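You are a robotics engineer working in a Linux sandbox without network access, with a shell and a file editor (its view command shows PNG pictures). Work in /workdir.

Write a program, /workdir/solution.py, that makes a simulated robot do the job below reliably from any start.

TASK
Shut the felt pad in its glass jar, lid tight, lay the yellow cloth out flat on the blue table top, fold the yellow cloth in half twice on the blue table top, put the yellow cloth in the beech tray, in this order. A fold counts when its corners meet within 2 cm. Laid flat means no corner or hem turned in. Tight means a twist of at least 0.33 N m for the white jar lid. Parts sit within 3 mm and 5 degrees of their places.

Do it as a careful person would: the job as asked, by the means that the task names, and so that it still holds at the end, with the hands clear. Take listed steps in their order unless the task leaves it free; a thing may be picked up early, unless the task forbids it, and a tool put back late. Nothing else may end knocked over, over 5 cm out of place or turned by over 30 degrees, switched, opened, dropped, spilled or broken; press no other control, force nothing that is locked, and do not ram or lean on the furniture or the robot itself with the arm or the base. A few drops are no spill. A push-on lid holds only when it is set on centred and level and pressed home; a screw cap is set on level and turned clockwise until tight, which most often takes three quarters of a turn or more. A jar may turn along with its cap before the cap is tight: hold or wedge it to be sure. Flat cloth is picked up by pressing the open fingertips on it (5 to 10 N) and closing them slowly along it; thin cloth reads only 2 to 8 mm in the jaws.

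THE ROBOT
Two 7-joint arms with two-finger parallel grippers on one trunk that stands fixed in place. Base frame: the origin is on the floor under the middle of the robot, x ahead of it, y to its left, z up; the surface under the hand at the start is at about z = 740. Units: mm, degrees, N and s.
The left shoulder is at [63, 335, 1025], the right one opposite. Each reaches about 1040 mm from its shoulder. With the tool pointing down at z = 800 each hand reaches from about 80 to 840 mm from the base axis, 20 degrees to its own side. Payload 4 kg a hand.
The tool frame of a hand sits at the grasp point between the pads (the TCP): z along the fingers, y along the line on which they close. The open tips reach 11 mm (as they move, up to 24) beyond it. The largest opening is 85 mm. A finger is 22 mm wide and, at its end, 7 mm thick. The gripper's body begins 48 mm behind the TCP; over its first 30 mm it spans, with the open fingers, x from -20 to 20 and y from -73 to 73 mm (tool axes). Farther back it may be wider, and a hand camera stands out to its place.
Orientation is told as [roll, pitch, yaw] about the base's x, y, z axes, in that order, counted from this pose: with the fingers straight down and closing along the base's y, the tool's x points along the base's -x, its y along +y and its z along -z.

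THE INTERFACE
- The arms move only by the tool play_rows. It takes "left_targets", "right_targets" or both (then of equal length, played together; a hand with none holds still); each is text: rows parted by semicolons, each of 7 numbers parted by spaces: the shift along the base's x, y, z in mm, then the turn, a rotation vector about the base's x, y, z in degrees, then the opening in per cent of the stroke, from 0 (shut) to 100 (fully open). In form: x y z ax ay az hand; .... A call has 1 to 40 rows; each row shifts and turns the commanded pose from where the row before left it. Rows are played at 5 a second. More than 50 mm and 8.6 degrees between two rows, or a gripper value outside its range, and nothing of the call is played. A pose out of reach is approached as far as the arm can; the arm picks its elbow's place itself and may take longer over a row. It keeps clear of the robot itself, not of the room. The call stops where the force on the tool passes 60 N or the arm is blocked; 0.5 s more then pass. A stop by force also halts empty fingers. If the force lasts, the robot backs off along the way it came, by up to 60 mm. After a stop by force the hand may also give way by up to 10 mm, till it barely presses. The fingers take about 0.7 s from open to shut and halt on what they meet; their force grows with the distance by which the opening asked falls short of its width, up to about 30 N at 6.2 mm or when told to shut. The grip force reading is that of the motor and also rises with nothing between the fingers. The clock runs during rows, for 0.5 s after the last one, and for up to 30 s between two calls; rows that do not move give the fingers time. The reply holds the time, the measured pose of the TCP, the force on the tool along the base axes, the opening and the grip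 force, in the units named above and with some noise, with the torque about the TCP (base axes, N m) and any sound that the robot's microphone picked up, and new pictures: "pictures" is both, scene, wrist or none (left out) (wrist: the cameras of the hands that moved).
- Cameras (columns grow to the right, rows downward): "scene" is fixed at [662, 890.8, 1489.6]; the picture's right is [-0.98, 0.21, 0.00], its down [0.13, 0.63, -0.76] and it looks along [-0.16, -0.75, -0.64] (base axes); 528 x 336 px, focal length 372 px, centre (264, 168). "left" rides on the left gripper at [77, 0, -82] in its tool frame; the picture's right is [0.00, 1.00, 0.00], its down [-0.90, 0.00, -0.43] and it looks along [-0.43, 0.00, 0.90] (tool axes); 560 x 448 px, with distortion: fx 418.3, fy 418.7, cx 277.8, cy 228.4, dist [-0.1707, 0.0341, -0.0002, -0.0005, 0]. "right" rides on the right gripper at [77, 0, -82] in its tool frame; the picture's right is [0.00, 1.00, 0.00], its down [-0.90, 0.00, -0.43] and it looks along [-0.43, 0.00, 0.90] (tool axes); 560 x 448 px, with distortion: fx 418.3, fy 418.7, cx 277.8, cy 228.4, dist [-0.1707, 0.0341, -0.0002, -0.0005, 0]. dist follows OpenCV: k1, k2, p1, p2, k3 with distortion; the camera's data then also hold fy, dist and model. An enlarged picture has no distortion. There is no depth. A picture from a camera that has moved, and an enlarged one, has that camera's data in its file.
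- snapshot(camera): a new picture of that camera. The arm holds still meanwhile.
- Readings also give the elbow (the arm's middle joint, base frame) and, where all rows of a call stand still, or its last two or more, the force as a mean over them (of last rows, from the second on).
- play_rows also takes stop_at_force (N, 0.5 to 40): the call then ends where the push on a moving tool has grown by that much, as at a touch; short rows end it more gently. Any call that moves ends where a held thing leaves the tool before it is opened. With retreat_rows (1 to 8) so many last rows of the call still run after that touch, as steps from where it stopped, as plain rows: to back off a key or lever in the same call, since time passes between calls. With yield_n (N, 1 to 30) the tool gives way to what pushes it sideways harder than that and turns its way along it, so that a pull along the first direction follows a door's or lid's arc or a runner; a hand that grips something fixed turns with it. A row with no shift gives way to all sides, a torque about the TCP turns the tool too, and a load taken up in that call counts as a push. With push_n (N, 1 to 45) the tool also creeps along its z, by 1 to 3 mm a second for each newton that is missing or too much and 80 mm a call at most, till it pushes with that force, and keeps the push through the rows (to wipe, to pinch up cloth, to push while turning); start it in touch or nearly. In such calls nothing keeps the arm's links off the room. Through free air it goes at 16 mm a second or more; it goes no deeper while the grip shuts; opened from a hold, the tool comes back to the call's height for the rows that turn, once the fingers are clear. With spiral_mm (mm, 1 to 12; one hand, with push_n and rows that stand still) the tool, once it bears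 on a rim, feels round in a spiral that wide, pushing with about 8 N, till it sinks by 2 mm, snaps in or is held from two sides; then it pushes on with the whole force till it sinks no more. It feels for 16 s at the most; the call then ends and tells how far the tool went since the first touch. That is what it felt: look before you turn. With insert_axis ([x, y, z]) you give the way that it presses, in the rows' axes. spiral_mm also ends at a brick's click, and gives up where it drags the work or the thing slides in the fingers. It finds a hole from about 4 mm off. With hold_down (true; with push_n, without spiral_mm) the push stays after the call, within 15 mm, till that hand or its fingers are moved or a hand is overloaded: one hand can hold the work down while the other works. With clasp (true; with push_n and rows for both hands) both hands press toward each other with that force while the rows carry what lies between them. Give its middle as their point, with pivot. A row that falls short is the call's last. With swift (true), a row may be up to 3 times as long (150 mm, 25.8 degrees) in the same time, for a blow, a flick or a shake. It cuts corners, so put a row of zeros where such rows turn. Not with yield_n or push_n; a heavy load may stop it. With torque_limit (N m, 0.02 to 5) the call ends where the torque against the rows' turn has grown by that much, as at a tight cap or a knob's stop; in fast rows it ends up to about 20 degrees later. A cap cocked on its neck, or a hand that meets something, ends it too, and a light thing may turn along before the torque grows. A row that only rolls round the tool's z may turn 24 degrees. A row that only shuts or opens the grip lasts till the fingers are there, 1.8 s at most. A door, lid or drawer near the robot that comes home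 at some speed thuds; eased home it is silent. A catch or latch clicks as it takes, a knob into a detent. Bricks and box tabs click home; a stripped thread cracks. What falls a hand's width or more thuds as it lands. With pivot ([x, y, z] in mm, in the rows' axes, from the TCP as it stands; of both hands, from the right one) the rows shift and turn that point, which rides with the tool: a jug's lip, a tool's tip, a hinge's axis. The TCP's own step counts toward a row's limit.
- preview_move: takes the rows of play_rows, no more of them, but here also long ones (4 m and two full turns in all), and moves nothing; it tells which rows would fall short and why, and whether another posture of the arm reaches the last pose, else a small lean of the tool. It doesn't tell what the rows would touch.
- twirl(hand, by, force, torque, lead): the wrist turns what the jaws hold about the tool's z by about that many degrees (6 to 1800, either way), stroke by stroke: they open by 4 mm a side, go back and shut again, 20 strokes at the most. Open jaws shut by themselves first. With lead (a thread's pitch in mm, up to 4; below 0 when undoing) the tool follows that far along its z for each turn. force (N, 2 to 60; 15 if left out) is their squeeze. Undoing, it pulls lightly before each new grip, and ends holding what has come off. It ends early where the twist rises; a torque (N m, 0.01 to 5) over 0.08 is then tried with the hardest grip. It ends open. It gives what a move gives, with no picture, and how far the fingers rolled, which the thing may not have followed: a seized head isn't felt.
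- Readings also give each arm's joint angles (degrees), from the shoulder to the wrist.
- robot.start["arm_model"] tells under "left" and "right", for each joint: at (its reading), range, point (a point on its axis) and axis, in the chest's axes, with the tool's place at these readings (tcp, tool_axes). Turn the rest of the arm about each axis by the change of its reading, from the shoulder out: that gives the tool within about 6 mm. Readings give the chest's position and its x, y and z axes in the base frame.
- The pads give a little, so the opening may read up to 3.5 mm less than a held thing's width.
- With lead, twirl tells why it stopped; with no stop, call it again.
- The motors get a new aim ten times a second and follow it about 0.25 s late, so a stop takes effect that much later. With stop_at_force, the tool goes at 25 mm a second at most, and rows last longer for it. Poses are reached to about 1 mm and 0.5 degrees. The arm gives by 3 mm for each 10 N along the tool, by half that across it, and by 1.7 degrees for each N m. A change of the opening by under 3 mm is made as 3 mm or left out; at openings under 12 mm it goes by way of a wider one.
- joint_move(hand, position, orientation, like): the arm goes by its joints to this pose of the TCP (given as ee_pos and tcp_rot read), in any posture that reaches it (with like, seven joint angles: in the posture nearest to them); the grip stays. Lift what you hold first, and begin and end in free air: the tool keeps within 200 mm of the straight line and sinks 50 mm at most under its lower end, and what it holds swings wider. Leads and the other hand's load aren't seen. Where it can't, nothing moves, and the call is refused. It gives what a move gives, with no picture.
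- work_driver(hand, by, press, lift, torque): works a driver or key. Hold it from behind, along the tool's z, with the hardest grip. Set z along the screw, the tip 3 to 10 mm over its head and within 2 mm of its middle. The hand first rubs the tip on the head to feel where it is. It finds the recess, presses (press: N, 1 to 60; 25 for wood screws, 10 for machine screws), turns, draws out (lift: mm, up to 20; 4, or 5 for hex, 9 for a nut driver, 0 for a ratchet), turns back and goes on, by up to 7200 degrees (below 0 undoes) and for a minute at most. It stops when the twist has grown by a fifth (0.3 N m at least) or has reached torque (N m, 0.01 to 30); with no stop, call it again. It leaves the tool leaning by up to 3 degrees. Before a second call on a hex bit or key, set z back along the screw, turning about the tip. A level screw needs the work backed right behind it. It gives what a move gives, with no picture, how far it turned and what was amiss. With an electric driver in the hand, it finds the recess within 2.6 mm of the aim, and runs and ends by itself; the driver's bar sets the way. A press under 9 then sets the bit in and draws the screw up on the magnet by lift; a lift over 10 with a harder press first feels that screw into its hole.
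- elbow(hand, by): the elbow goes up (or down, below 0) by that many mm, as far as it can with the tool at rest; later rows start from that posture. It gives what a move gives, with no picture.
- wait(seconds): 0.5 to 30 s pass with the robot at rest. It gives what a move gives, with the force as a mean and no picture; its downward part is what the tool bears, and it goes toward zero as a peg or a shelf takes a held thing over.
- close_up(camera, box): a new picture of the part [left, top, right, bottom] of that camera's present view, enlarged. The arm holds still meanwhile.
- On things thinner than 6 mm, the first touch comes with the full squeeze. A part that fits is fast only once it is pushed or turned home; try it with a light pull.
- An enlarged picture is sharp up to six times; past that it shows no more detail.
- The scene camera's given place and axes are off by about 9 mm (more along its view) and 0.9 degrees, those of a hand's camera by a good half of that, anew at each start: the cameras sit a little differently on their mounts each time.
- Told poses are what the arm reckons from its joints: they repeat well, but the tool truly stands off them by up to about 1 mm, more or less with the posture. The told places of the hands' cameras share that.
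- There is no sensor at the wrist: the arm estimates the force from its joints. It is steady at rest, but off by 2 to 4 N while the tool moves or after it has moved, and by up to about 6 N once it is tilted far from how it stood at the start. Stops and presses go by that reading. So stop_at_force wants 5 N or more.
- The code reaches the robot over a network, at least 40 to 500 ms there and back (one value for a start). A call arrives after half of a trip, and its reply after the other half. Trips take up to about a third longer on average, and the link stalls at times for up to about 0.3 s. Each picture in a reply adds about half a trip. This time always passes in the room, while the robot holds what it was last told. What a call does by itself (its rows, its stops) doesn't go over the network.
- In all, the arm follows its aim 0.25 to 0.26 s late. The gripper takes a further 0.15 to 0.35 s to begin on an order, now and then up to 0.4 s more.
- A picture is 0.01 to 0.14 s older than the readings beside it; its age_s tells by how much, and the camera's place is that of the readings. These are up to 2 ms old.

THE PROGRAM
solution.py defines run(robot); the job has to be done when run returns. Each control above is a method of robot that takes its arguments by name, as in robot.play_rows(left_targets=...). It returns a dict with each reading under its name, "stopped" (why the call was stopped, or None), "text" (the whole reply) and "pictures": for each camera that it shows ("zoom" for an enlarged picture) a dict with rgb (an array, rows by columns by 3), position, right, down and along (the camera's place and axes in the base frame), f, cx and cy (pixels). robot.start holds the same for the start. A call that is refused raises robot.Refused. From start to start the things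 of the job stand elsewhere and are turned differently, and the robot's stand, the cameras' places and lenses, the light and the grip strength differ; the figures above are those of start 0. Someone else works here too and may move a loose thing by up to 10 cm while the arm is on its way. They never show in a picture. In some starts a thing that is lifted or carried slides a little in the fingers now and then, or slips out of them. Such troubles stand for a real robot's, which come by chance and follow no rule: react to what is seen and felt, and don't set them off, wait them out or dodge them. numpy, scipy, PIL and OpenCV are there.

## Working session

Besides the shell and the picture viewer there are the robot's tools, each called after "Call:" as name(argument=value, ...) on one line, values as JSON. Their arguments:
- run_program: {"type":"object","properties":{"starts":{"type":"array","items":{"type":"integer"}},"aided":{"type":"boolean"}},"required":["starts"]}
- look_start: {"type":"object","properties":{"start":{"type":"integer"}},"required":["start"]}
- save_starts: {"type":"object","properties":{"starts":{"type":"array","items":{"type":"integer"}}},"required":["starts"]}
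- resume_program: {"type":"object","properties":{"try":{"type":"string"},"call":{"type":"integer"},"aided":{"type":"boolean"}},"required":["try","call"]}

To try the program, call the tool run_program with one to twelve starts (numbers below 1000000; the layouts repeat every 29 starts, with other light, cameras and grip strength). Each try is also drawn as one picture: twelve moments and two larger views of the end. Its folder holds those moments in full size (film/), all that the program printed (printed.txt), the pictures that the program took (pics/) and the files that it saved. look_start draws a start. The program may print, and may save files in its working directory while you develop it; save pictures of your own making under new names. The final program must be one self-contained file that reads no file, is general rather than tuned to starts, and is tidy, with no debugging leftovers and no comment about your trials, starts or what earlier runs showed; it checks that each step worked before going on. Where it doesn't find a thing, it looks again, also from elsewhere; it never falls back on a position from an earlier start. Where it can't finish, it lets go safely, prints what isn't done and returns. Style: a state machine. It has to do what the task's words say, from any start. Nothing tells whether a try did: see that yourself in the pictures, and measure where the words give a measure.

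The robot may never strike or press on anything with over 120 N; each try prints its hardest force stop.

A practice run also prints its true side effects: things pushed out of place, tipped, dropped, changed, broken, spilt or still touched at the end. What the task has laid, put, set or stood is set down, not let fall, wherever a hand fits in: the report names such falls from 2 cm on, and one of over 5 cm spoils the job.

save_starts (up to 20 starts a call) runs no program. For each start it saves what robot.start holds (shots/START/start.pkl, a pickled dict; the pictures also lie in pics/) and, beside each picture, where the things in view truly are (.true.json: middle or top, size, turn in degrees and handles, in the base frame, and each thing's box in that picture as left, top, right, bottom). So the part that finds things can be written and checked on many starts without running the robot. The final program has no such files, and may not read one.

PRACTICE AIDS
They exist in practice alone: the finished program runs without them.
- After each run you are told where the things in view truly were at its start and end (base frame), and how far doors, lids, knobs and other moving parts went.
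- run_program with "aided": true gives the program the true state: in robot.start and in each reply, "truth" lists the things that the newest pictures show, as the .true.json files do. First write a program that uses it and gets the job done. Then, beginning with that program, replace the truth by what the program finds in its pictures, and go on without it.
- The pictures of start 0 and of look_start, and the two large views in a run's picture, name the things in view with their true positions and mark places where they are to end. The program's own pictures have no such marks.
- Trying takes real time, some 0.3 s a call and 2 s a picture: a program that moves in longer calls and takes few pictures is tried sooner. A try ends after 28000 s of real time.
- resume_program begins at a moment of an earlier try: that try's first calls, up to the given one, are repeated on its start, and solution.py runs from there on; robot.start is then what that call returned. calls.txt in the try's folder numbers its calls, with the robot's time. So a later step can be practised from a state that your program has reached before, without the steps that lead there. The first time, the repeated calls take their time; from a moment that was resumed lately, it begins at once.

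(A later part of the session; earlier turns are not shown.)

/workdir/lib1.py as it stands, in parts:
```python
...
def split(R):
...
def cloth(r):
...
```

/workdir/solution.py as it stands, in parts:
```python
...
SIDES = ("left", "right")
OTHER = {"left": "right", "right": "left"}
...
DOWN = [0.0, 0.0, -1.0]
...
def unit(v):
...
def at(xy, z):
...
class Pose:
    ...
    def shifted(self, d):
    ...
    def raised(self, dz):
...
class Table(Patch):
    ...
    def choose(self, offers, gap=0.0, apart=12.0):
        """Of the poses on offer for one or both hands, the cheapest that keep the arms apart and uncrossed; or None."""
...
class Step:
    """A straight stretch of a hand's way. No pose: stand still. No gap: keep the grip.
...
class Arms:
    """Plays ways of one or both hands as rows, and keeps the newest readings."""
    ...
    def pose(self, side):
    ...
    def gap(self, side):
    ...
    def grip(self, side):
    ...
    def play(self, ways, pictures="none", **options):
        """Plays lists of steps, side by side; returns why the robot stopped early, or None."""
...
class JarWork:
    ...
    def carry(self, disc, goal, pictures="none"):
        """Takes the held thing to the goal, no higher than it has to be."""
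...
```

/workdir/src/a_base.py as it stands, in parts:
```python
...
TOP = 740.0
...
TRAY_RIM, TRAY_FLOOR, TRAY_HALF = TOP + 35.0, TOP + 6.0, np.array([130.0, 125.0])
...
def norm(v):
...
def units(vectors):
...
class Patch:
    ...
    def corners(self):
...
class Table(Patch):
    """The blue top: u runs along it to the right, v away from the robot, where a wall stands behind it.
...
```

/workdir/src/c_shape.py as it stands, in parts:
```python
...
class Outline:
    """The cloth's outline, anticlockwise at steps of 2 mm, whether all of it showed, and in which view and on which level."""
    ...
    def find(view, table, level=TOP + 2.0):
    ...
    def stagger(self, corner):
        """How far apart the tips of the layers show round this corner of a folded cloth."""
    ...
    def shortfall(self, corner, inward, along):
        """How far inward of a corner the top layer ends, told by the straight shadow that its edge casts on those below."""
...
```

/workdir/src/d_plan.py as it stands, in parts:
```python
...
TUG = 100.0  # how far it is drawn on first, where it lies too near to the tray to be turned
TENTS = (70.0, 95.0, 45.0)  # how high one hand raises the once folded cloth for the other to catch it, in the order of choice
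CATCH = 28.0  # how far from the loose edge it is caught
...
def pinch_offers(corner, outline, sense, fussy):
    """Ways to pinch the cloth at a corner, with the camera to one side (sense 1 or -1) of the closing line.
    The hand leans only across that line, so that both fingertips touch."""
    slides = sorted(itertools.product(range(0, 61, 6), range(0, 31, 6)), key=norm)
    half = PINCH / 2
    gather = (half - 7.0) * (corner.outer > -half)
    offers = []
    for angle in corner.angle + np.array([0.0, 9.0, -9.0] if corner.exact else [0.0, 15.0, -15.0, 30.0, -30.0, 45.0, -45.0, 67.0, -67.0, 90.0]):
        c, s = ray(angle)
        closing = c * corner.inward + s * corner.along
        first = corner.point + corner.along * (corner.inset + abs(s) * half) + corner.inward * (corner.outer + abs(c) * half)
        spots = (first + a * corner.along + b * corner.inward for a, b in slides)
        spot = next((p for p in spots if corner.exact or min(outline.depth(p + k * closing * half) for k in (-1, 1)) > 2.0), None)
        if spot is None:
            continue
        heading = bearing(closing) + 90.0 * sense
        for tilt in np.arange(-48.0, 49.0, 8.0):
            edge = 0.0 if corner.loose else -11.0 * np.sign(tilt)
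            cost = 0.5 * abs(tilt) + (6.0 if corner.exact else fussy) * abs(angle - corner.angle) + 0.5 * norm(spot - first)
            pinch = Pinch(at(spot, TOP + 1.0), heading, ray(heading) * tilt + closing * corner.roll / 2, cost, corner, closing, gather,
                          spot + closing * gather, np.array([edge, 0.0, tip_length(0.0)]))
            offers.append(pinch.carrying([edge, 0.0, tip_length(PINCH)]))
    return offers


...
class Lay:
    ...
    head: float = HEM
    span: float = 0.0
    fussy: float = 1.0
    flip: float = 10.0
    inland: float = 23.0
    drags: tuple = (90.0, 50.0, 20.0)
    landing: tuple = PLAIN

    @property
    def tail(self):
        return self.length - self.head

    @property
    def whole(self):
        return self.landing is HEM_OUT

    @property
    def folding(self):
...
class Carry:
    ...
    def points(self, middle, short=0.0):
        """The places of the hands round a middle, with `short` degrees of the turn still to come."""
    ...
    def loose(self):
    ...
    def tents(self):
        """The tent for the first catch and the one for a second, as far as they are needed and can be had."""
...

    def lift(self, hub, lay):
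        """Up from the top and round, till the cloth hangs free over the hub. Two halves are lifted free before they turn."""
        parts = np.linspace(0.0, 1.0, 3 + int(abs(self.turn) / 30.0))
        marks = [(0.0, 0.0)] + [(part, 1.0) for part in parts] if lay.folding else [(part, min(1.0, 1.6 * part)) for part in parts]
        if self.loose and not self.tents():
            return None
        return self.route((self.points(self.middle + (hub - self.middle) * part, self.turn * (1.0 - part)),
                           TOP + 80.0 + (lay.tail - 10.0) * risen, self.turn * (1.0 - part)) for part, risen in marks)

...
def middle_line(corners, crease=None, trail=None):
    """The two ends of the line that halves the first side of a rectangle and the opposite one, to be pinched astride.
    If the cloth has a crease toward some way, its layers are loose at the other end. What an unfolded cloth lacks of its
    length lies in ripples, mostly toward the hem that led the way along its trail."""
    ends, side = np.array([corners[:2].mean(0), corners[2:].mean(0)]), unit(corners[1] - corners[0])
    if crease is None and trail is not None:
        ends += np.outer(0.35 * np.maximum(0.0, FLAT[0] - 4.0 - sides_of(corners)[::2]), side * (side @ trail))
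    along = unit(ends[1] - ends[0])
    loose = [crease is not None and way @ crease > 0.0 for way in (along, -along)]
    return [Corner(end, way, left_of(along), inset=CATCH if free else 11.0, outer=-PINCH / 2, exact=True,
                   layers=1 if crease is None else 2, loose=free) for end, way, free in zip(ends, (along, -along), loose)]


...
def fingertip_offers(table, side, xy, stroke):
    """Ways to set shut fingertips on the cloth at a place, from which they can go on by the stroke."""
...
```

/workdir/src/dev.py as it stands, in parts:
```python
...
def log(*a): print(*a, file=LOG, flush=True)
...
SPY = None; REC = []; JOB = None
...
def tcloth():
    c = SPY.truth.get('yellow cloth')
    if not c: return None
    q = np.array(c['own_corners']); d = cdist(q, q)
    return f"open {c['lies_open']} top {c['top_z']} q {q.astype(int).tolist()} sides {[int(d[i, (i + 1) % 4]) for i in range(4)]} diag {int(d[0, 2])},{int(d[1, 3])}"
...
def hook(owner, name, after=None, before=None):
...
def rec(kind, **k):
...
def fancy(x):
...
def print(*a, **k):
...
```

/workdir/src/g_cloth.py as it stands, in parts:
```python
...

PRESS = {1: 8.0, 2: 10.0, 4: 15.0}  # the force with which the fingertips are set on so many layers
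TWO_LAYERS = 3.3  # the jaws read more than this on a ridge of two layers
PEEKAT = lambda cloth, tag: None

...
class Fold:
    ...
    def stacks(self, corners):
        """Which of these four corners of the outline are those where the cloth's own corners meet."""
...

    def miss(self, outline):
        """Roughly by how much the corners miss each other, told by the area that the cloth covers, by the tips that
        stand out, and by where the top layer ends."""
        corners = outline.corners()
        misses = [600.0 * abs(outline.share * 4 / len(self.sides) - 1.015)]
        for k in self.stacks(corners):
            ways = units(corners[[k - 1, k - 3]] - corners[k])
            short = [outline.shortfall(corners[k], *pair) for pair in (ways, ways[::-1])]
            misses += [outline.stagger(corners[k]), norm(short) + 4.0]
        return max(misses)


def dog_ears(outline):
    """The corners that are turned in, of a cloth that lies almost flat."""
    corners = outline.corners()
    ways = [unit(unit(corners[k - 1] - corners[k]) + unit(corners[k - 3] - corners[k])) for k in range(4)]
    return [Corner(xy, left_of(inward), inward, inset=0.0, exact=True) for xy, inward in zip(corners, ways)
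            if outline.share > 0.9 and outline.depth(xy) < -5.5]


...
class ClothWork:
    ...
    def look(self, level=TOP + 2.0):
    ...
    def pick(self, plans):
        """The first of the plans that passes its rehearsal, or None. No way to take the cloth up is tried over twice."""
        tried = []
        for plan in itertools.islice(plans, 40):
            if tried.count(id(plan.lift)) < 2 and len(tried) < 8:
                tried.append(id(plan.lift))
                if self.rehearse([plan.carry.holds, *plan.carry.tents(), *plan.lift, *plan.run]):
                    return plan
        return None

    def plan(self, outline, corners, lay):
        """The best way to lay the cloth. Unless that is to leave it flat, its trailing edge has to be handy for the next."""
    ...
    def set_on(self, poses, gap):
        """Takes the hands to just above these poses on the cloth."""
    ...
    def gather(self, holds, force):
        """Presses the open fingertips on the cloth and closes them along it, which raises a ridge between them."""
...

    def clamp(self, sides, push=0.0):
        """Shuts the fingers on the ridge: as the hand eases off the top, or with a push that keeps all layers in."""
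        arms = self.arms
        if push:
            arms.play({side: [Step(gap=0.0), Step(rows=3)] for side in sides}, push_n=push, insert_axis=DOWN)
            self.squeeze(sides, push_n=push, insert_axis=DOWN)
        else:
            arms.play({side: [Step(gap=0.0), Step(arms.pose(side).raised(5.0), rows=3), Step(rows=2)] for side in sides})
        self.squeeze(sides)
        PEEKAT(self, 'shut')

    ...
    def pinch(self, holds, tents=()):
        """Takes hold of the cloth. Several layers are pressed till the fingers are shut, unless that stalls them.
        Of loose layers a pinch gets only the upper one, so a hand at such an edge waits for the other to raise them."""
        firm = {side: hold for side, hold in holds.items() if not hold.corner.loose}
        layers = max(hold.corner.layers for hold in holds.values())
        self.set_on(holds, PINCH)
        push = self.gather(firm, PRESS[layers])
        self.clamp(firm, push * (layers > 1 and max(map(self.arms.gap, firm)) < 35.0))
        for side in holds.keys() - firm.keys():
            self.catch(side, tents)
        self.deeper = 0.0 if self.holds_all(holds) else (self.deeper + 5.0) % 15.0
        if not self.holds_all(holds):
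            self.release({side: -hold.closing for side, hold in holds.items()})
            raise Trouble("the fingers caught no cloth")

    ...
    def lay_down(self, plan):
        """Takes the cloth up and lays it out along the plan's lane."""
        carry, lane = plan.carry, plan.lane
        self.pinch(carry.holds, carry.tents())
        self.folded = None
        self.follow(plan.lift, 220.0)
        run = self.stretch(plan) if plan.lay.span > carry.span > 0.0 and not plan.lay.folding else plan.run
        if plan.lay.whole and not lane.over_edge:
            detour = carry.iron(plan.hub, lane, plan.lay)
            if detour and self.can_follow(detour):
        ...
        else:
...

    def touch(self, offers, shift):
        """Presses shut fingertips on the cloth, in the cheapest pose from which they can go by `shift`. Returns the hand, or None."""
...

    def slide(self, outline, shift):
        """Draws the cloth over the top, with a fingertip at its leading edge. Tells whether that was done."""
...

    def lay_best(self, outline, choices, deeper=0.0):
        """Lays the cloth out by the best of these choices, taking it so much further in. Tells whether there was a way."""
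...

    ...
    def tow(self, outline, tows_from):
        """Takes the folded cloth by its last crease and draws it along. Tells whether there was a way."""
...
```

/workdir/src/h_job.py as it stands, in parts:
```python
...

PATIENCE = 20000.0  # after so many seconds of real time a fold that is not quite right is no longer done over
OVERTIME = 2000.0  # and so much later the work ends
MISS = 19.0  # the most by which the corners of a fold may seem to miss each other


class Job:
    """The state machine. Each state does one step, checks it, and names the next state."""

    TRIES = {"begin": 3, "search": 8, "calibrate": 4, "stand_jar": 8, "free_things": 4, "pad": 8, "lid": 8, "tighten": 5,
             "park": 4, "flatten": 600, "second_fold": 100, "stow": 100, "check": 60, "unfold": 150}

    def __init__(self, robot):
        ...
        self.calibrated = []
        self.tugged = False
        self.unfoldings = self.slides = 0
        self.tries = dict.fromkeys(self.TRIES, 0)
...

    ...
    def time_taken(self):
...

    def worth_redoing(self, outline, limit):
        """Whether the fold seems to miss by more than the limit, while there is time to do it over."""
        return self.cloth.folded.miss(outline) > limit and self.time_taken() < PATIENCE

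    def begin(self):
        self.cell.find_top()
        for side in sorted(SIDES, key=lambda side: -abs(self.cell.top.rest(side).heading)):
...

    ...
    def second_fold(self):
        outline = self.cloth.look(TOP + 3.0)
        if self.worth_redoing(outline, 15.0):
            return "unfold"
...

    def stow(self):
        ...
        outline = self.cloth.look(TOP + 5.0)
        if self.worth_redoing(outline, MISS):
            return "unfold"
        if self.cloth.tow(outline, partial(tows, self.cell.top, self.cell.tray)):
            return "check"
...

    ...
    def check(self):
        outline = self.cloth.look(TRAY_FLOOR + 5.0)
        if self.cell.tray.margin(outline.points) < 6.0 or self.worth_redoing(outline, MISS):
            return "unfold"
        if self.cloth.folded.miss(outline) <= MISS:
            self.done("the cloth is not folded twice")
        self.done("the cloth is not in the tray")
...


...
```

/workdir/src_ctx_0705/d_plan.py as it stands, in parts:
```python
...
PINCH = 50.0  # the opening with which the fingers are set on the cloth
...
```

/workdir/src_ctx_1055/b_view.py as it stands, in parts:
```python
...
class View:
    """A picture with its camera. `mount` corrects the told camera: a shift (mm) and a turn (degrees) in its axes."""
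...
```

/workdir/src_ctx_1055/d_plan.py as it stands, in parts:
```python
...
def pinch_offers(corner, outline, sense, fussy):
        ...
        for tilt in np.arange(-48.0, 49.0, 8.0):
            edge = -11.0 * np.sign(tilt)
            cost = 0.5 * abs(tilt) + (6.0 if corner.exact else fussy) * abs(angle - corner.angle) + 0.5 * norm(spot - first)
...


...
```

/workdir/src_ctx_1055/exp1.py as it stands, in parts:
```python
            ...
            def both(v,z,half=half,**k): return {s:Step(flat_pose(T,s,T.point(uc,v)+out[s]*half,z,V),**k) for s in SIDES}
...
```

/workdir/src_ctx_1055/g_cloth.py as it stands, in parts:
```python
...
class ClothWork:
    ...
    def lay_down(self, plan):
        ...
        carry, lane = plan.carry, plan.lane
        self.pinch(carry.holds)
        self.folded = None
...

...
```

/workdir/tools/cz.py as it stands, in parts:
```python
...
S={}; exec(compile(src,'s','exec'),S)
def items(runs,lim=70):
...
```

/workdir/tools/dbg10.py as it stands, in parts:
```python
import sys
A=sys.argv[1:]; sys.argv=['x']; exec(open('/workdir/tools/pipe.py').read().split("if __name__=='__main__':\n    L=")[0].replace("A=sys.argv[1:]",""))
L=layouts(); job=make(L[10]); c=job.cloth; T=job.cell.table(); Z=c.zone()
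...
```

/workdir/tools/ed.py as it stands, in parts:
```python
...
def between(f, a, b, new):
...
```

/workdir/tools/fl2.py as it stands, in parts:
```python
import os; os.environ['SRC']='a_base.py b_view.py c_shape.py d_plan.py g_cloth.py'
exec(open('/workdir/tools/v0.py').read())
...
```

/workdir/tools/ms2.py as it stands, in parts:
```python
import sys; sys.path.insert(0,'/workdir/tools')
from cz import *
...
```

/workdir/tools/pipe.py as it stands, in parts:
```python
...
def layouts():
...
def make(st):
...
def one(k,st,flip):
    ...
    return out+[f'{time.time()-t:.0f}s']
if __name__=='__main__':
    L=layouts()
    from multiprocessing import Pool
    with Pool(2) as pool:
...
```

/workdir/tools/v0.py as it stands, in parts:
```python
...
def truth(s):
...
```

```bash
cd /workdir; cat > tools/ms3.py <<'EOF'
import sys; sys.path.insert(0,'/workdir/tools')
from cz import *
globals().update({k:v for k,v in S.items() if not k.startswith('__')})
rows=[]
for d,r,q,m in items(sys.argv[1:],42):
    if d.startswith('069'): continue
    v=View(r['zoom'],r['view']['mount'],r['view']['cast']); T=Table(*r['top']); tray=q[:,2].min()>745; level=(TRAY_FLOOR if tray else TOP)+5
    o=Outline.find(v,T,level)
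    if o is None: continue
    c=o.corners(); k=int(np.linalg.norm(c-q[:,:2].mean(0),axis=1).argmin())
    ways=units(c[[k-1,k-3]]-c[k]); ways=ways[np.argsort(-ways@r['crease'])]
    sh=[o.shortfall(c[k],*p) for p in (ways,ways[::-1])]
    L=[(c-c[k])@w for w in ways]; L=[np.sort(x)[2:] for x in L]
    rows.append((int(tray),round(m),f"{d[:3]}_{d.split('start')[1]:4s} area {600*(o.share*4-1.015):4.0f} stag {o.stagger(c[k]):3.0f} short {sh[0]:3.0f} {sh[1]:3.0f}  len {L[0].round()} wid {L[1].round()}"))
for r in sorted(rows): print(*r)
EOF
python tools/ms3.py 06 07
```

```text
0 12 078_192  area    4 stag   0 short   4   0  len [173. 182.] wid [182. 187.]
0 13 062_95   area    1 stag   0 short   4   4  len [176. 178.] wid [187. 188.]
0 13 077_221  area    6 stag  10 short   4   0  len [178. 182.] wid [187. 188.]
0 14 061_3    area   -1 stag  14 short   0   0  len [177. 184.] wid [189. 193.]
0 14 068_119  area -110 stag   0 short   0   0  len [148. 151.] wid [189. 197.]
0 15 067_92   area    0 stag  13 short  10   0  len [190. 195.] wid [178. 180.]
0 15 068_119  area   -5 stag   9 short   5   0  len [175. 180.] wid [188. 188.]
0 15 077_221  area   14 stag  17 short   4   4  len [182. 182.] wid [189. 192.]
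0 18 062_105  area  -12 stag  10 short   0   0  len [176. 183.] wid [187. 189.]
0 18 074_150  area  -17 stag   0 short   0   0  len [171. 176.] wid [187. 187.]
0 19 077_212  area    7 stag  11 short   8   0  len [182. 185.] wid [186. 188.]
0 21 062_88   area    5 stag  17 short  16   0  len [182. 189.] wid [188. 194.]
0 21 068_122  area    0 stag  11 short   6   4  len [176. 186.] wid [188. 193.]
0 21 077_204  area   19 stag  11 short  10   8  len [182. 187.] wid [190. 191.]
0 22 077_224  area   26 stag  22 short  18   0  len [189. 189.] wid [193. 194.]
0 24 062_112  area   22 stag  24 short  16   0  len [189. 191.] wid [192. 197.]
0 24 062_87   area   22 stag  24 short  18   0  len [197. 202.] wid [183. 187.]
0 26 077_207  area   23 stag  30 short   6   0  len [185. 185.] wid [193. 194.]
0 27 077_224  area   14 stag  19 short  18   0  len [179. 188.] wid [185. 187.]
0 30 071_122  area   -4 stag  30 short   0   7  len [174. 187.] wid [189. 197.]
0 30 072_122  area   -5 stag  18 short   0  10  len [173. 189.] wid [192. 195.]
0 31 078_108  area   -0 stag  11 short   9   0  len [176. 181.] wid [182. 186.]
0 32 077_216  area   24 stag  27 short  22   0  len [185. 194.] wid [188. 190.]
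0 33 077_212  area   27 stag   0 short  18   0  len [178. 191.] wid [188. 191.]
0 33 078_253  area    5 stag  26 short   4  26  len [183. 184.] wid [184. 189.]
0 34 078_163  area   -7 stag   0 short  22   3  len [176. 192.] wid [181. 183.]
0 35 062_98   area    5 stag  34 short   0  10  len [185. 191.] wid [180. 187.]
0 37 062_102  area   20 stag  28 short   0   8  len [184. 189.] wid [192. 196.]
0 38 068_135  area   40 stag  37 short  20   0  len [177. 193.] wid [201. 211.]
0 40 078_166  area   12 stag  26 short   8   0  len [175. 183.] wid [188. 189.]
1 11 062_95   area   18 stag   0 short  10   2  len [185. 186.] wid [188. 189.]
1 13 077_221  area    3 stag   0 short   8   3  len [180. 183.] wid [187. 190.]
1 13 077_221  area   10 stag   0 short   0   0  len [179. 181.] wid [186. 189.]
1 14 062_105  area   -3 stag   0 short   9   4  len [184. 185.] wid [188. 191.]
1 18 067_92   area   -5 stag  17 short  16   0  len [195. 198.] wid [177. 180.]
1 19 074_150  area  -11 stag   0 short  16   4  len [176. 183.] wid [188. 189.]
1 23 077_212  area    6 stag   0 short  18   0  len [181. 192.] wid [186. 186.]
1 23 078_192  area   11 stag   0 short  20   0  len [176. 183.] wid [186. 187.]
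1 25 077_207  area   16 stag   0 short   3   0  len [182. 182.] wid [190. 192.]
1 25 078_108  area    7 stag  24 short  24   0  len [179. 185.] wid [191. 194.]
1 28 068_122  area   21 stag   0 short  29   0  len [189. 190.] wid [190. 191.]
1 29 077_224  area    8 stag   0 short  18   0  len [190. 191.] wid [188. 189.]
1 34 062_112  area   23 stag  33 short  24   0  len [194. 197.] wid [191. 195.]
1 36 062_102  area   12 stag   0 short   0   0  len [179. 182.] wid [188. 190.]
1 36 062_98   area   22 stag  37 short  19  16  len [194. 205.] wid [190. 195.]
1 39 077_204  area   12 stag  41 short  33   0  len [181. 190.] wid [188. 191.]
1 40 062_88   area   24 stag  14 short  37   0  len [192. 195.] wid [187. 197.]
1 41 062_92   area   26 stag  41 short   2  18  len [187. 194.] wid [182. 193.]
```

```bash
cd /workdir; cp -r src src_ctx_1135; cat > /tmp/e.py <<'EOF'
import sys; sys.path.insert(0,'/workdir/tools'); from ed import *
D='d_plan.py'; G='g_cloth.py'; H='h_job.py'
between(D,'TENTS = (','TAUT = ','')
between(D,'    @property\n    def loose(self):','    def lift(self, hub, lay):','')
sub(D,'''        if self.loose and not self.tents():
            return None
''','')
sub(D,'inset=CATCH if free else 11.0','inset=15.0 if free else 11.0')
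sub(D,'edge = 0.0 if corner.loose else -11.0 * np.sign(tilt)','edge = -11.0 * np.sign(tilt)')
sub(G,'*plan.carry.tents(), ','')
sub(G,'self.pinch(carry.holds, carry.tents())','self.pinch(carry.holds)')
sub(G,'PRESS = {1: 8.0, 2: 10.0, 4: 15.0}','PRESS = {1: 8.0, 2: 9.1, 4: 15.0}')
sub(G,'TWO_LAYERS = 3.3  # the jaws read more than this on a ridge of two layers\n','''TWO_LAYERS = 3.25  # the jaws read more than this on a ridge of two layers
TENT = 45.0  # how high one hand raises these for the other to catch them
''')
between(G,'    def clamp(self, sides, push=0.0):','        self.deeper = 0.0 if self.holds_all','''    def clamp(self, sides, push, enough):
        """Shuts the fingers on the ridge: as the hand eases off the top, or with a push that keeps all layers in."""
        arms = self.arms
        if push:
            arms.play({side: [Step(gap=0.0), Step(rows=5)] for side in sides}, push_n=push, insert_axis=DOWN)
            self.squeeze(sides, enough, push_n=push, insert_axis=DOWN)
        else:
            arms.play({side: [Step(gap=0.0), Step(arms.pose(side).raised(5.0), rows=3), Step(rows=2)] for side in sides})
        self.squeeze(sides, enough)
        PEEKAT(self, 'shut')

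    def squeeze(self, sides, enough, **pushing):
        """The fingers halt on bunched cloth, which then gives way; they are eased and shut again till they are firm,
        or till their gap is small enough."""
        arms = self.arms
        for _ in range(2 if pushing else 3):
            slack = [side for side in sides if arms.grip(side) < 17.0 and arms.gap(side) > enough]
            if slack:
                arms.play({side: [Step(gap=max(4.0, arms.gap(side) + 1.0)), Step(gap=0.0),
                                  Step(rows=3) if pushing else Step(arms.pose(side).raised(1.5), rows=2)] for side in slack}, **pushing)

    def catch(self, holds):
        """The inner one of two layers may be wedged out of the jaws. A hand that feels only one opens again,
        and shuts on the tent into which the other hand raises them both."""
        arms = self.arms
        low = {side: arms.pose(side).raised(6.0) for side in holds}
        for side in sorted(holds, key=lambda side: not holds[side].corner.loose):
            if arms.gap(side) < TWO_LAYERS:
                foot = low[side].shifted(8.0 * unit(low[OTHER[side]].p - low[side].p))
                arms.play({OTHER[side]: [Step(low[OTHER[side]].raised(TENT), speed=60.0)],
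                           side: [Step(foot, speed=60.0), Step(gap=PINCH, rows=3, ramp=True), Step(rows=2),
                                  Step(gap=20.0, rows=2, ramp=True), Step(gap=0.0, rows=5)]})
                PEEKAT(self, 'caught')

    def pinch(self, holds):
        """Takes hold of the cloth. Several layers are pressed till the fingers are shut, unless that stalls them."""
        layers = max(hold.corner.layers for hold in holds.values())
        self.set_on(holds, PINCH)
        push = self.gather(holds, PRESS[layers])
        self.clamp(holds, push * (layers > 1 and max(map(self.arms.gap, holds)) < 35.0), 7.0 * (layers == 2))
        if layers == 2:
            self.catch(holds)
''')
between(G,'    def miss(self, outline):','def dog_ears','''    def lags(self, outline):
        """For each stack: its corner, the two ways along the outline from there, and how far short the top layer ends."""
        corners = outline.corners()
        for k in self.stacks(corners):
            ways = units(corners[[k - 1, k - 3]] - corners[k])
            yield corners[k], ways, np.array([outline.shortfall(corners[k], *pair) for pair in (ways, ways[::-1])]) @ ways

    def miss(self, outline):
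        """Roughly by how much the corners miss each other, told by the area that the cloth covers, by the tips that
        stand out, and by where the top layer ends."""
        return max(500.0 * abs(outline.share * 4 / len(self.sides) - 1.015),
                   *(max(0.9 * outline.stagger(corner), norm(lag) + 4.0) for corner, _, lag in self.lags(outline)))


''')
between(G,'    def slide(self, outline, shift):','    def lay_best(','''    def stroke(self, spot, shift, rise=0.0):
        """Shifts the uppermost cloth at a spot, which lies `rise` above the top, with a fingertip. Tells whether that was done."""
        table = self.cell.table()
        found = (table.choose({side: [pose.raised(rise) for pose in fingertip_offers(table, side, spot, shift)]}) for side in SIDES)
        side = self.touch(filter(None, found), shift)
        if side:
            goal = self.arms.pose(side).shifted(at(shift, 0.0))
            self.arms.play({side: [Step(goal, speed=60.0, rows=5), Step(rows=2), Step(goal.raised(70.0), speed=150.0)]})
        return bool(side)

    def slide(self, outline, shift):
        """Draws the cloth over the top by its leading edge. Tells whether that was done."""
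        way = unit(shift)
        done = self.stroke(outline.points[(units(outline.points - outline.middle) @ way).argmax()] - 23.0 * way, shift)
        self.expected = outline.middle + shift * done
        return done

    def smooth(self, outline):
        """Strokes the top layer of the folded cloth out to its corner, if it ends short of it. Tells whether that was done."""
        corner, ways, lag = next(self.folded.lags(outline))
        return 10.0 < norm(lag) < 42.0 and self.stroke(corner + lag + 25.0 * ways.sum(0), 2.0 * unit(lag) - lag, outline.level - TOP)

''')
between(H,'PATIENCE = ','class Job','''PATIENCE = 20000.0  # after so many seconds of real time a fold that is not quite right is no longer done over
HASTE = 2200.0  # so much earlier the benefit of the doubt is given to it
OVERTIME = 2000.0  # and so much later the work ends
MISS = 19.0  # the most by which the corners of a fold may seem to miss each other
SURE = 12.2  # what they may seem to miss by, for those that lie hidden to be near enough too


''')
sub(H,'self.unfoldings = self.slides = 0','self.unfoldings = self.slides = self.smoothings = 0')
between(H,'    def worth_redoing(self, outline, limit):','    def begin(self):','''    def worth_redoing(self, outline, limit):
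        """Whether the fold seems to miss by more than the limit, while there is time to do it over."""
        left = PATIENCE - self.time_taken()
        return left > 0.0 and self.cloth.folded.miss(outline) > (limit if left > HASTE else MISS)

''')
sub(H,'self.worth_redoing(outline, 15.0)','self.worth_redoing(outline, SURE + 2.0)')
sub(H,'''        self.tugged = False
        return "stow"''','''        self.tugged, self.smoothings = False, 0
        return "stow"''')
sub(H,'''        if self.worth_redoing(outline, MISS):
            return "unfold"
        if self.cloth.tow(''','''        if not self.tugged and self.worth_redoing(outline, SURE):
            return "unfold"
        if self.cloth.tow(''')
sub(H,'''        outline = self.cloth.look(TRAY_FLOOR + 5.0)
''','''        outline = self.cloth.look(TRAY_FLOOR + 5.0)
        if self.smoothings < 2 and self.cloth.smooth(outline):
            self.smoothings += 1
            return "check"
''')
sub(H,'"check": 60','"check": 150')
EOF
python /tmp/e.py
cat > src/exp25.py <<'EOF'

STOP = lambda name, clock: name in ('flatten', 'unfold') and clock > 650 or clock > 880
MODE = dict(tags=(), pics=())
def PEEKAT(c, tag):
    A = c.arms
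    if tag not in MODE['tags'] + MODE['pics']: return
    if tag in MODE['pics']:
        cv2.imwrite(f'my_{SPY.n:03d}_{tag}.png', np.vstack([SPY.snapshot(camera=s)['pictures'][s]['rgb'][:, :, ::-1] for s in SIDES]))
    else: SPY.snapshot(camera='scene')
    log('   now', tag, *[f"{s[0]} {A.gap(s)}/{A.grip(s):.0f}" for s in SIDES], tcloth())
def _lay(c, p):
    two = p.lay.folding and not p.lay.span
    MODE.update(tags=('hung', 'landed') if two else (), pics=('shut', 'caught') if two else ())
hook(ClothWork, 'lay_down', before=_lay)
hook(ClothWork, 'tow', before=lambda *a: MODE.update(tags=(), pics=()))
hook(ClothWork, 'sweep', before=lambda *a: MODE.update(tags=(), pics=()))
hook(ClothWork, 'smooth', lambda r, c, o: log('  SMOOTH', r, next(c.folded.lags(o))[2]))
def _true_redo(self, o, limit):
    who = sys._getframe(1).f_code.co_name
    q = np.array(SPY.truth['yellow cloth']['own_corners'], float); D = np.sort(cdist(q, q)[np.triu_indices(4, 1)])
    return who == 'check' or (D[1] > 45 if who == 'second_fold' else D[-1] > 45)
Job.worth_redoing = _true_redo
EOF
tools/b.sh dev.py exp25.py; python -m pyflakes solution.py 2>/dev/null | head; cat > /tmp/t.py <<'EOF'
import sys
sys.argv=['x']; src=open('/workdir/tools/pipe.py').read().split("\nif __name__=='__main__':\n    L=layouts()")[0]; exec(src)
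L=layouts()
TWO_LAYERS=50
print(one(18,L[18],1))
# smoothing on a recorded tray look
R=pickle.load(open('/workdir/runs/078_start192/rec.pkl','rb')); r=[r for r in R if r['kind']=='look'][-1]
St=pickle.load(open('/workdir/runs/078_start192/states.pkl','rb')); st=[v for v in St.values() if v['state']=='check'][0]
job=make(st); c=job.cloth; c.folded=fancy(st)['cloth']['folded']
v=View(r['zoom'],r['view']['mount'],r['view']['cast']); o=Outline.find(v,job.cell.top,TRAY_FLOOR+5)
print(next(c.folded.lags(o)), c.folded.miss(o), r['truth']['yellow cloth']['own_corners'])
f=Arms.play
def pl(a,w,**k): x=f(a,w,**k); print({s:a.pose(s).p.round() for s in w},k); return x
Arms.play=pl
print(c.smooth(o))
EOF
time python /tmp/t.py
```

```text
2501 solution.py
['18 v z462', 'F1', '[332 t-0f w-90 c83 0/0 @[-111    3]]', '[162 t0 w0 c158 0/23 @[-256 -120]]', 'direct 12', 'stow', '8s']
(array([ 703.4, -161.6]), array([[ 0.5, -0.9],
       [-0.9, -0.5]]), array([ 10.2, -17.2])) 24.0 [[702.0, -162.0, 749.0], [700.0, -164.0, 748.0], [703.0, -167.0, 747.0], [713.0, -181.0, 756.0]]
{'right': array([ 705., -213.,  848.])} {'pictures': 'none'}
{'right': array([ 705., -213.,  790.])} {}
{'right': array([ 705., -213.,  790.])} {'push_n': 8.0, 'insert_axis': [0.0, 0.0, -1.0]}
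{'right': array([ 695., -197.,  860.])} {}
True
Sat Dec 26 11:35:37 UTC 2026
real	0m9.280s
user	0m9.020s
sys	0m0.400s
```

```bash
cd /workdir && tools/b.sh dev.py exp25.py && wc -l solution.py && cat src/exp25.py && cat src/h_job.py
```

```text
2501 solution.py
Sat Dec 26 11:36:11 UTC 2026
2501 solution.py

STOP = lambda name, clock: name in ('flatten', 'unfold') and clock > 650 or clock > 880
MODE = dict(tags=(), pics=())
def PEEKAT(c, tag):
    A = c.arms
    if tag not in MODE['tags'] + MODE['pics']: return
    if tag in MODE['pics']:
        cv2.imwrite(f'my_{SPY.n:03d}_{tag}.png', np.vstack([SPY.snapshot(camera=s)['pictures'][s]['rgb'][:, :, ::-1] for s in SIDES]))
    else: SPY.snapshot(camera='scene')
    log('   now', tag, *[f"{s[0]} {A.gap(s)}/{A.grip(s):.0f}" for s in SIDES], tcloth())
def _lay(c, p):
    two = p.lay.folding and not p.lay.span
    MODE.update(tags=('hung', 'landed') if two else (), pics=('shut', 'caught') if two else ())
hook(ClothWork, 'lay_down', before=_lay)
hook(ClothWork, 'tow', before=lambda *a: MODE.update(tags=(), pics=()))
hook(ClothWork, 'sweep', before=lambda *a: MODE.update(tags=(), pics=()))
hook(ClothWork, 'smooth', lambda r, c, o: log('  SMOOTH', r, next(c.folded.lags(o))[2]))
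def _true_redo(self, o, limit):
    who = sys._getframe(1).f_code.co_name
    q = np.array(SPY.truth['yellow cloth']['own_corners'], float); D = np.sort(cdist(q, q)[np.triu_indices(4, 1)])
    return who == 'check' or (D[1] > 45 if who == 'second_fold' else D[-1] > 45)
Job.worth_redoing = _true_redo


# ---------------------------------------------------------------- the job

PATIENCE = 20000.0  # after so many seconds of real time a fold that is not quite right is no longer done over
HASTE = 2200.0  # so much earlier the benefit of the doubt is given to it
OVERTIME = 2000.0  # and so much later the work ends
MISS = 19.0  # the most by which the corners of a fold may seem to miss each other
SURE = 12.2  # what they may seem to miss by, for those that lie hidden to be near enough too


class Job:
    """The state machine. Each state does one step, checks it, and names the next state."""

    TRIES = {"begin": 3, "search": 8, "calibrate": 4, "stand_jar": 8, "free_things": 4, "pad": 8, "lid": 8, "tighten": 5,
             "park": 4, "flatten": 600, "second_fold": 100, "stow": 100, "check": 150, "unfold": 150}

    def __init__(self, robot):
        self.cell = Cell(robot)
        self.cloth = ClothWork(self.cell)
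        self.state, self.began = "begin", time.monotonic()
        self.jar = None
        self.calibrated = []
        self.tugged = False
        self.unfoldings = self.slides = self.smoothings = 0
        self.tries = dict.fromkeys(self.TRIES, 0)
        self.to_do = ["the pad is not in the jar", "the lid is not tight", "the cloth has not lain flat",
                      "the cloth is not folded twice", "the cloth is not in the tray"]

    def run(self):
        while self.state and self.tries[self.state] < self.TRIES[self.state] and self.time_taken() < PATIENCE + OVERTIME:
            self.tries[self.state] += 1
            try:
                self.state = getattr(self, self.state)()
            except Trouble as trouble:
                print(f"{self.state}: {trouble}")
                self.make_safe()
                self.state = self.after_trouble(self.state)
        self.make_safe()
        print("Not done: " + "; ".join(self.to_do) if self.to_do else "The job is done.")

    def time_taken(self):
        return time.monotonic() - self.began

    def make_safe(self):
        try:
            self.cell.let_go()
        except Trouble as trouble:
            print(f"letting go: {trouble}")

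    def after_trouble(self, state):
        if state in ("calibrate", "stand_jar", "free_things", "pad", "lid", "tighten", "park"):
            return "search"
        if self.unfoldings > 5 or not self.cloth.folded and state in ("second_fold", "stow", "check", "unfold"):
            self.cloth.folded, self.unfoldings = None, 0
            return "flatten"
        return state

    def done(self, text):
        if text in self.to_do:
            self.to_do.remove(text)

    def slide(self, outline):
        """Moves cloth that can't be folded where it lies; every third time it is rather laid out anew."""
        self.slides += 1
        shift = self.cloth.handy_shift(outline) if self.slides % 3 else None
        return shift is not None and self.cloth.slide(outline, shift)

    def worth_redoing(self, outline, limit):
        """Whether the fold seems to miss by more than the limit, while there is time to do it over."""
        left = PATIENCE - self.time_taken()
        return left > 0.0 and self.cloth.folded.miss(outline) > (limit if left > HASTE else MISS)

    def begin(self):
        self.cell.find_top()
        for side in sorted(SIDES, key=lambda side: -abs(self.cell.top.rest(side).heading)):
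            self.cell.arms.swing(side, self.cell.top.rest(side))
        self.cell.find_top()
        return "search"

    def search(self):
        cell = self.cell
        shut = SHUT_JAR in cell.places
        if not cell.search((SHUT_JAR,) if shut else (JAR, PAD, LID)):
            if list(cell.places) == [LID] and "the pad is not in the jar" not in self.to_do:
                cell.places = {SHUT_JAR: cell.places[LID]}
                return "search"
            if not cell.tray or not cell.outline or not cell.places:
                raise Trouble("not all the things show")
            return "free_things"
        self.jar = self.jar or JarWork(cell)
        if shut:
            return "tighten" if "the lid is not tight" in self.to_do else "park"
        return "calibrate" if not self.calibrated else "stand_jar"

    def calibrate(self):
        side = OTHER[self.jar.hand] if self.calibrated else self.jar.hand
        self.cell.calibrate(side, known=bool(self.calibrated))
        self.calibrated.append(side)
        return "pad" if len(self.calibrated) == 2 else "stand_jar"

    def stand_jar(self):
        if not self.jar.stand_jar(JAR):
            return "free_things"
        return "pad" if len(self.calibrated) == 2 else "calibrate"

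    def free_things(self):
        outline = self.cloth.look()
        self.cloth.shove(outline)
        return "search"

    def pad(self):
        if not self.jar.pad_is_in():
            if not self.jar.fetch(PAD):
                return "free_things"
            self.jar.put_pad_in()
            return "pad"
        self.done("the pad is not in the jar")
        del self.cell.places[PAD]
        return "lid"

    def lid(self):
        if not self.jar.fetch(LID):
            return "free_things"
        self.jar.screw_lid_on()
        return "tighten"

    def tighten(self):
        if not self.jar.stand_jar(SHUT_JAR):
            return "free_things"
        if not self.jar.tighten(0.6 if self.tries["tighten"] < 3 else 0.48):
            return "tighten"
        self.done("the lid is not tight")
        return "park"

    def park(self):
        return "flatten" if self.jar.park() else "free_things"

    def flatten(self):
        outline = self.cloth.look()
        if not is_flat(outline) and self.cloth.touch_up(outline):
            return "flatten"
        if is_flat(outline, rippled=True):
            if self.cell.top.margin(outline.points) > 0.0:
                self.done("the cloth has not lain flat")
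                if self.cloth.fold(outline):
                    return "second_fold"
            if self.slide(outline):
                return "flatten"
        self.cloth.spread_out(outline)
        return "flatten"

    def second_fold(self):
        outline = self.cloth.look(TOP + 3.0)
        if self.worth_redoing(outline, SURE + 2.0):
            return "unfold"
        if not self.cloth.fold(outline):
            return "second_fold" if self.slide(outline) else "unfold"
        self.tugged, self.smoothings = False, 0
        return "stow"

    def stow(self):
        self.cell.look_at_tray()
        outline = self.cloth.look(TOP + 5.0)
        if not self.tugged and self.worth_redoing(outline, SURE):
            return "unfold"
        if self.cloth.tow(outline, partial(tows, self.cell.top, self.cell.tray)):
            return "check"
        if self.tugged or not self.cloth.tow(outline, tugs):
            return "unfold"
        self.tugged = True
        return "stow"

    def unfold(self):
        self.unfoldings += 1
        self.cloth.unfold(self.cloth.look(TOP + 4.0) if self.unfoldings > 1 else self.cell.outline)
        self.unfoldings = 0
        return "flatten"

    def check(self):
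        outline = self.cloth.look(TRAY_FLOOR + 5.0)
        if self.smoothings < 2 and self.cloth.smooth(outline):
            self.smoothings += 1
            return "check"
        if self.cell.tray.margin(outline.points) < 6.0 or self.worth_redoing(outline, MISS):
            return "unfold"
        if self.cloth.folded.miss(outline) <= MISS:
            self.done("the cloth is not folded twice")
        self.done("the cloth is not in the tray")
        return None


def run(robot):
    Job(robot).run()
```

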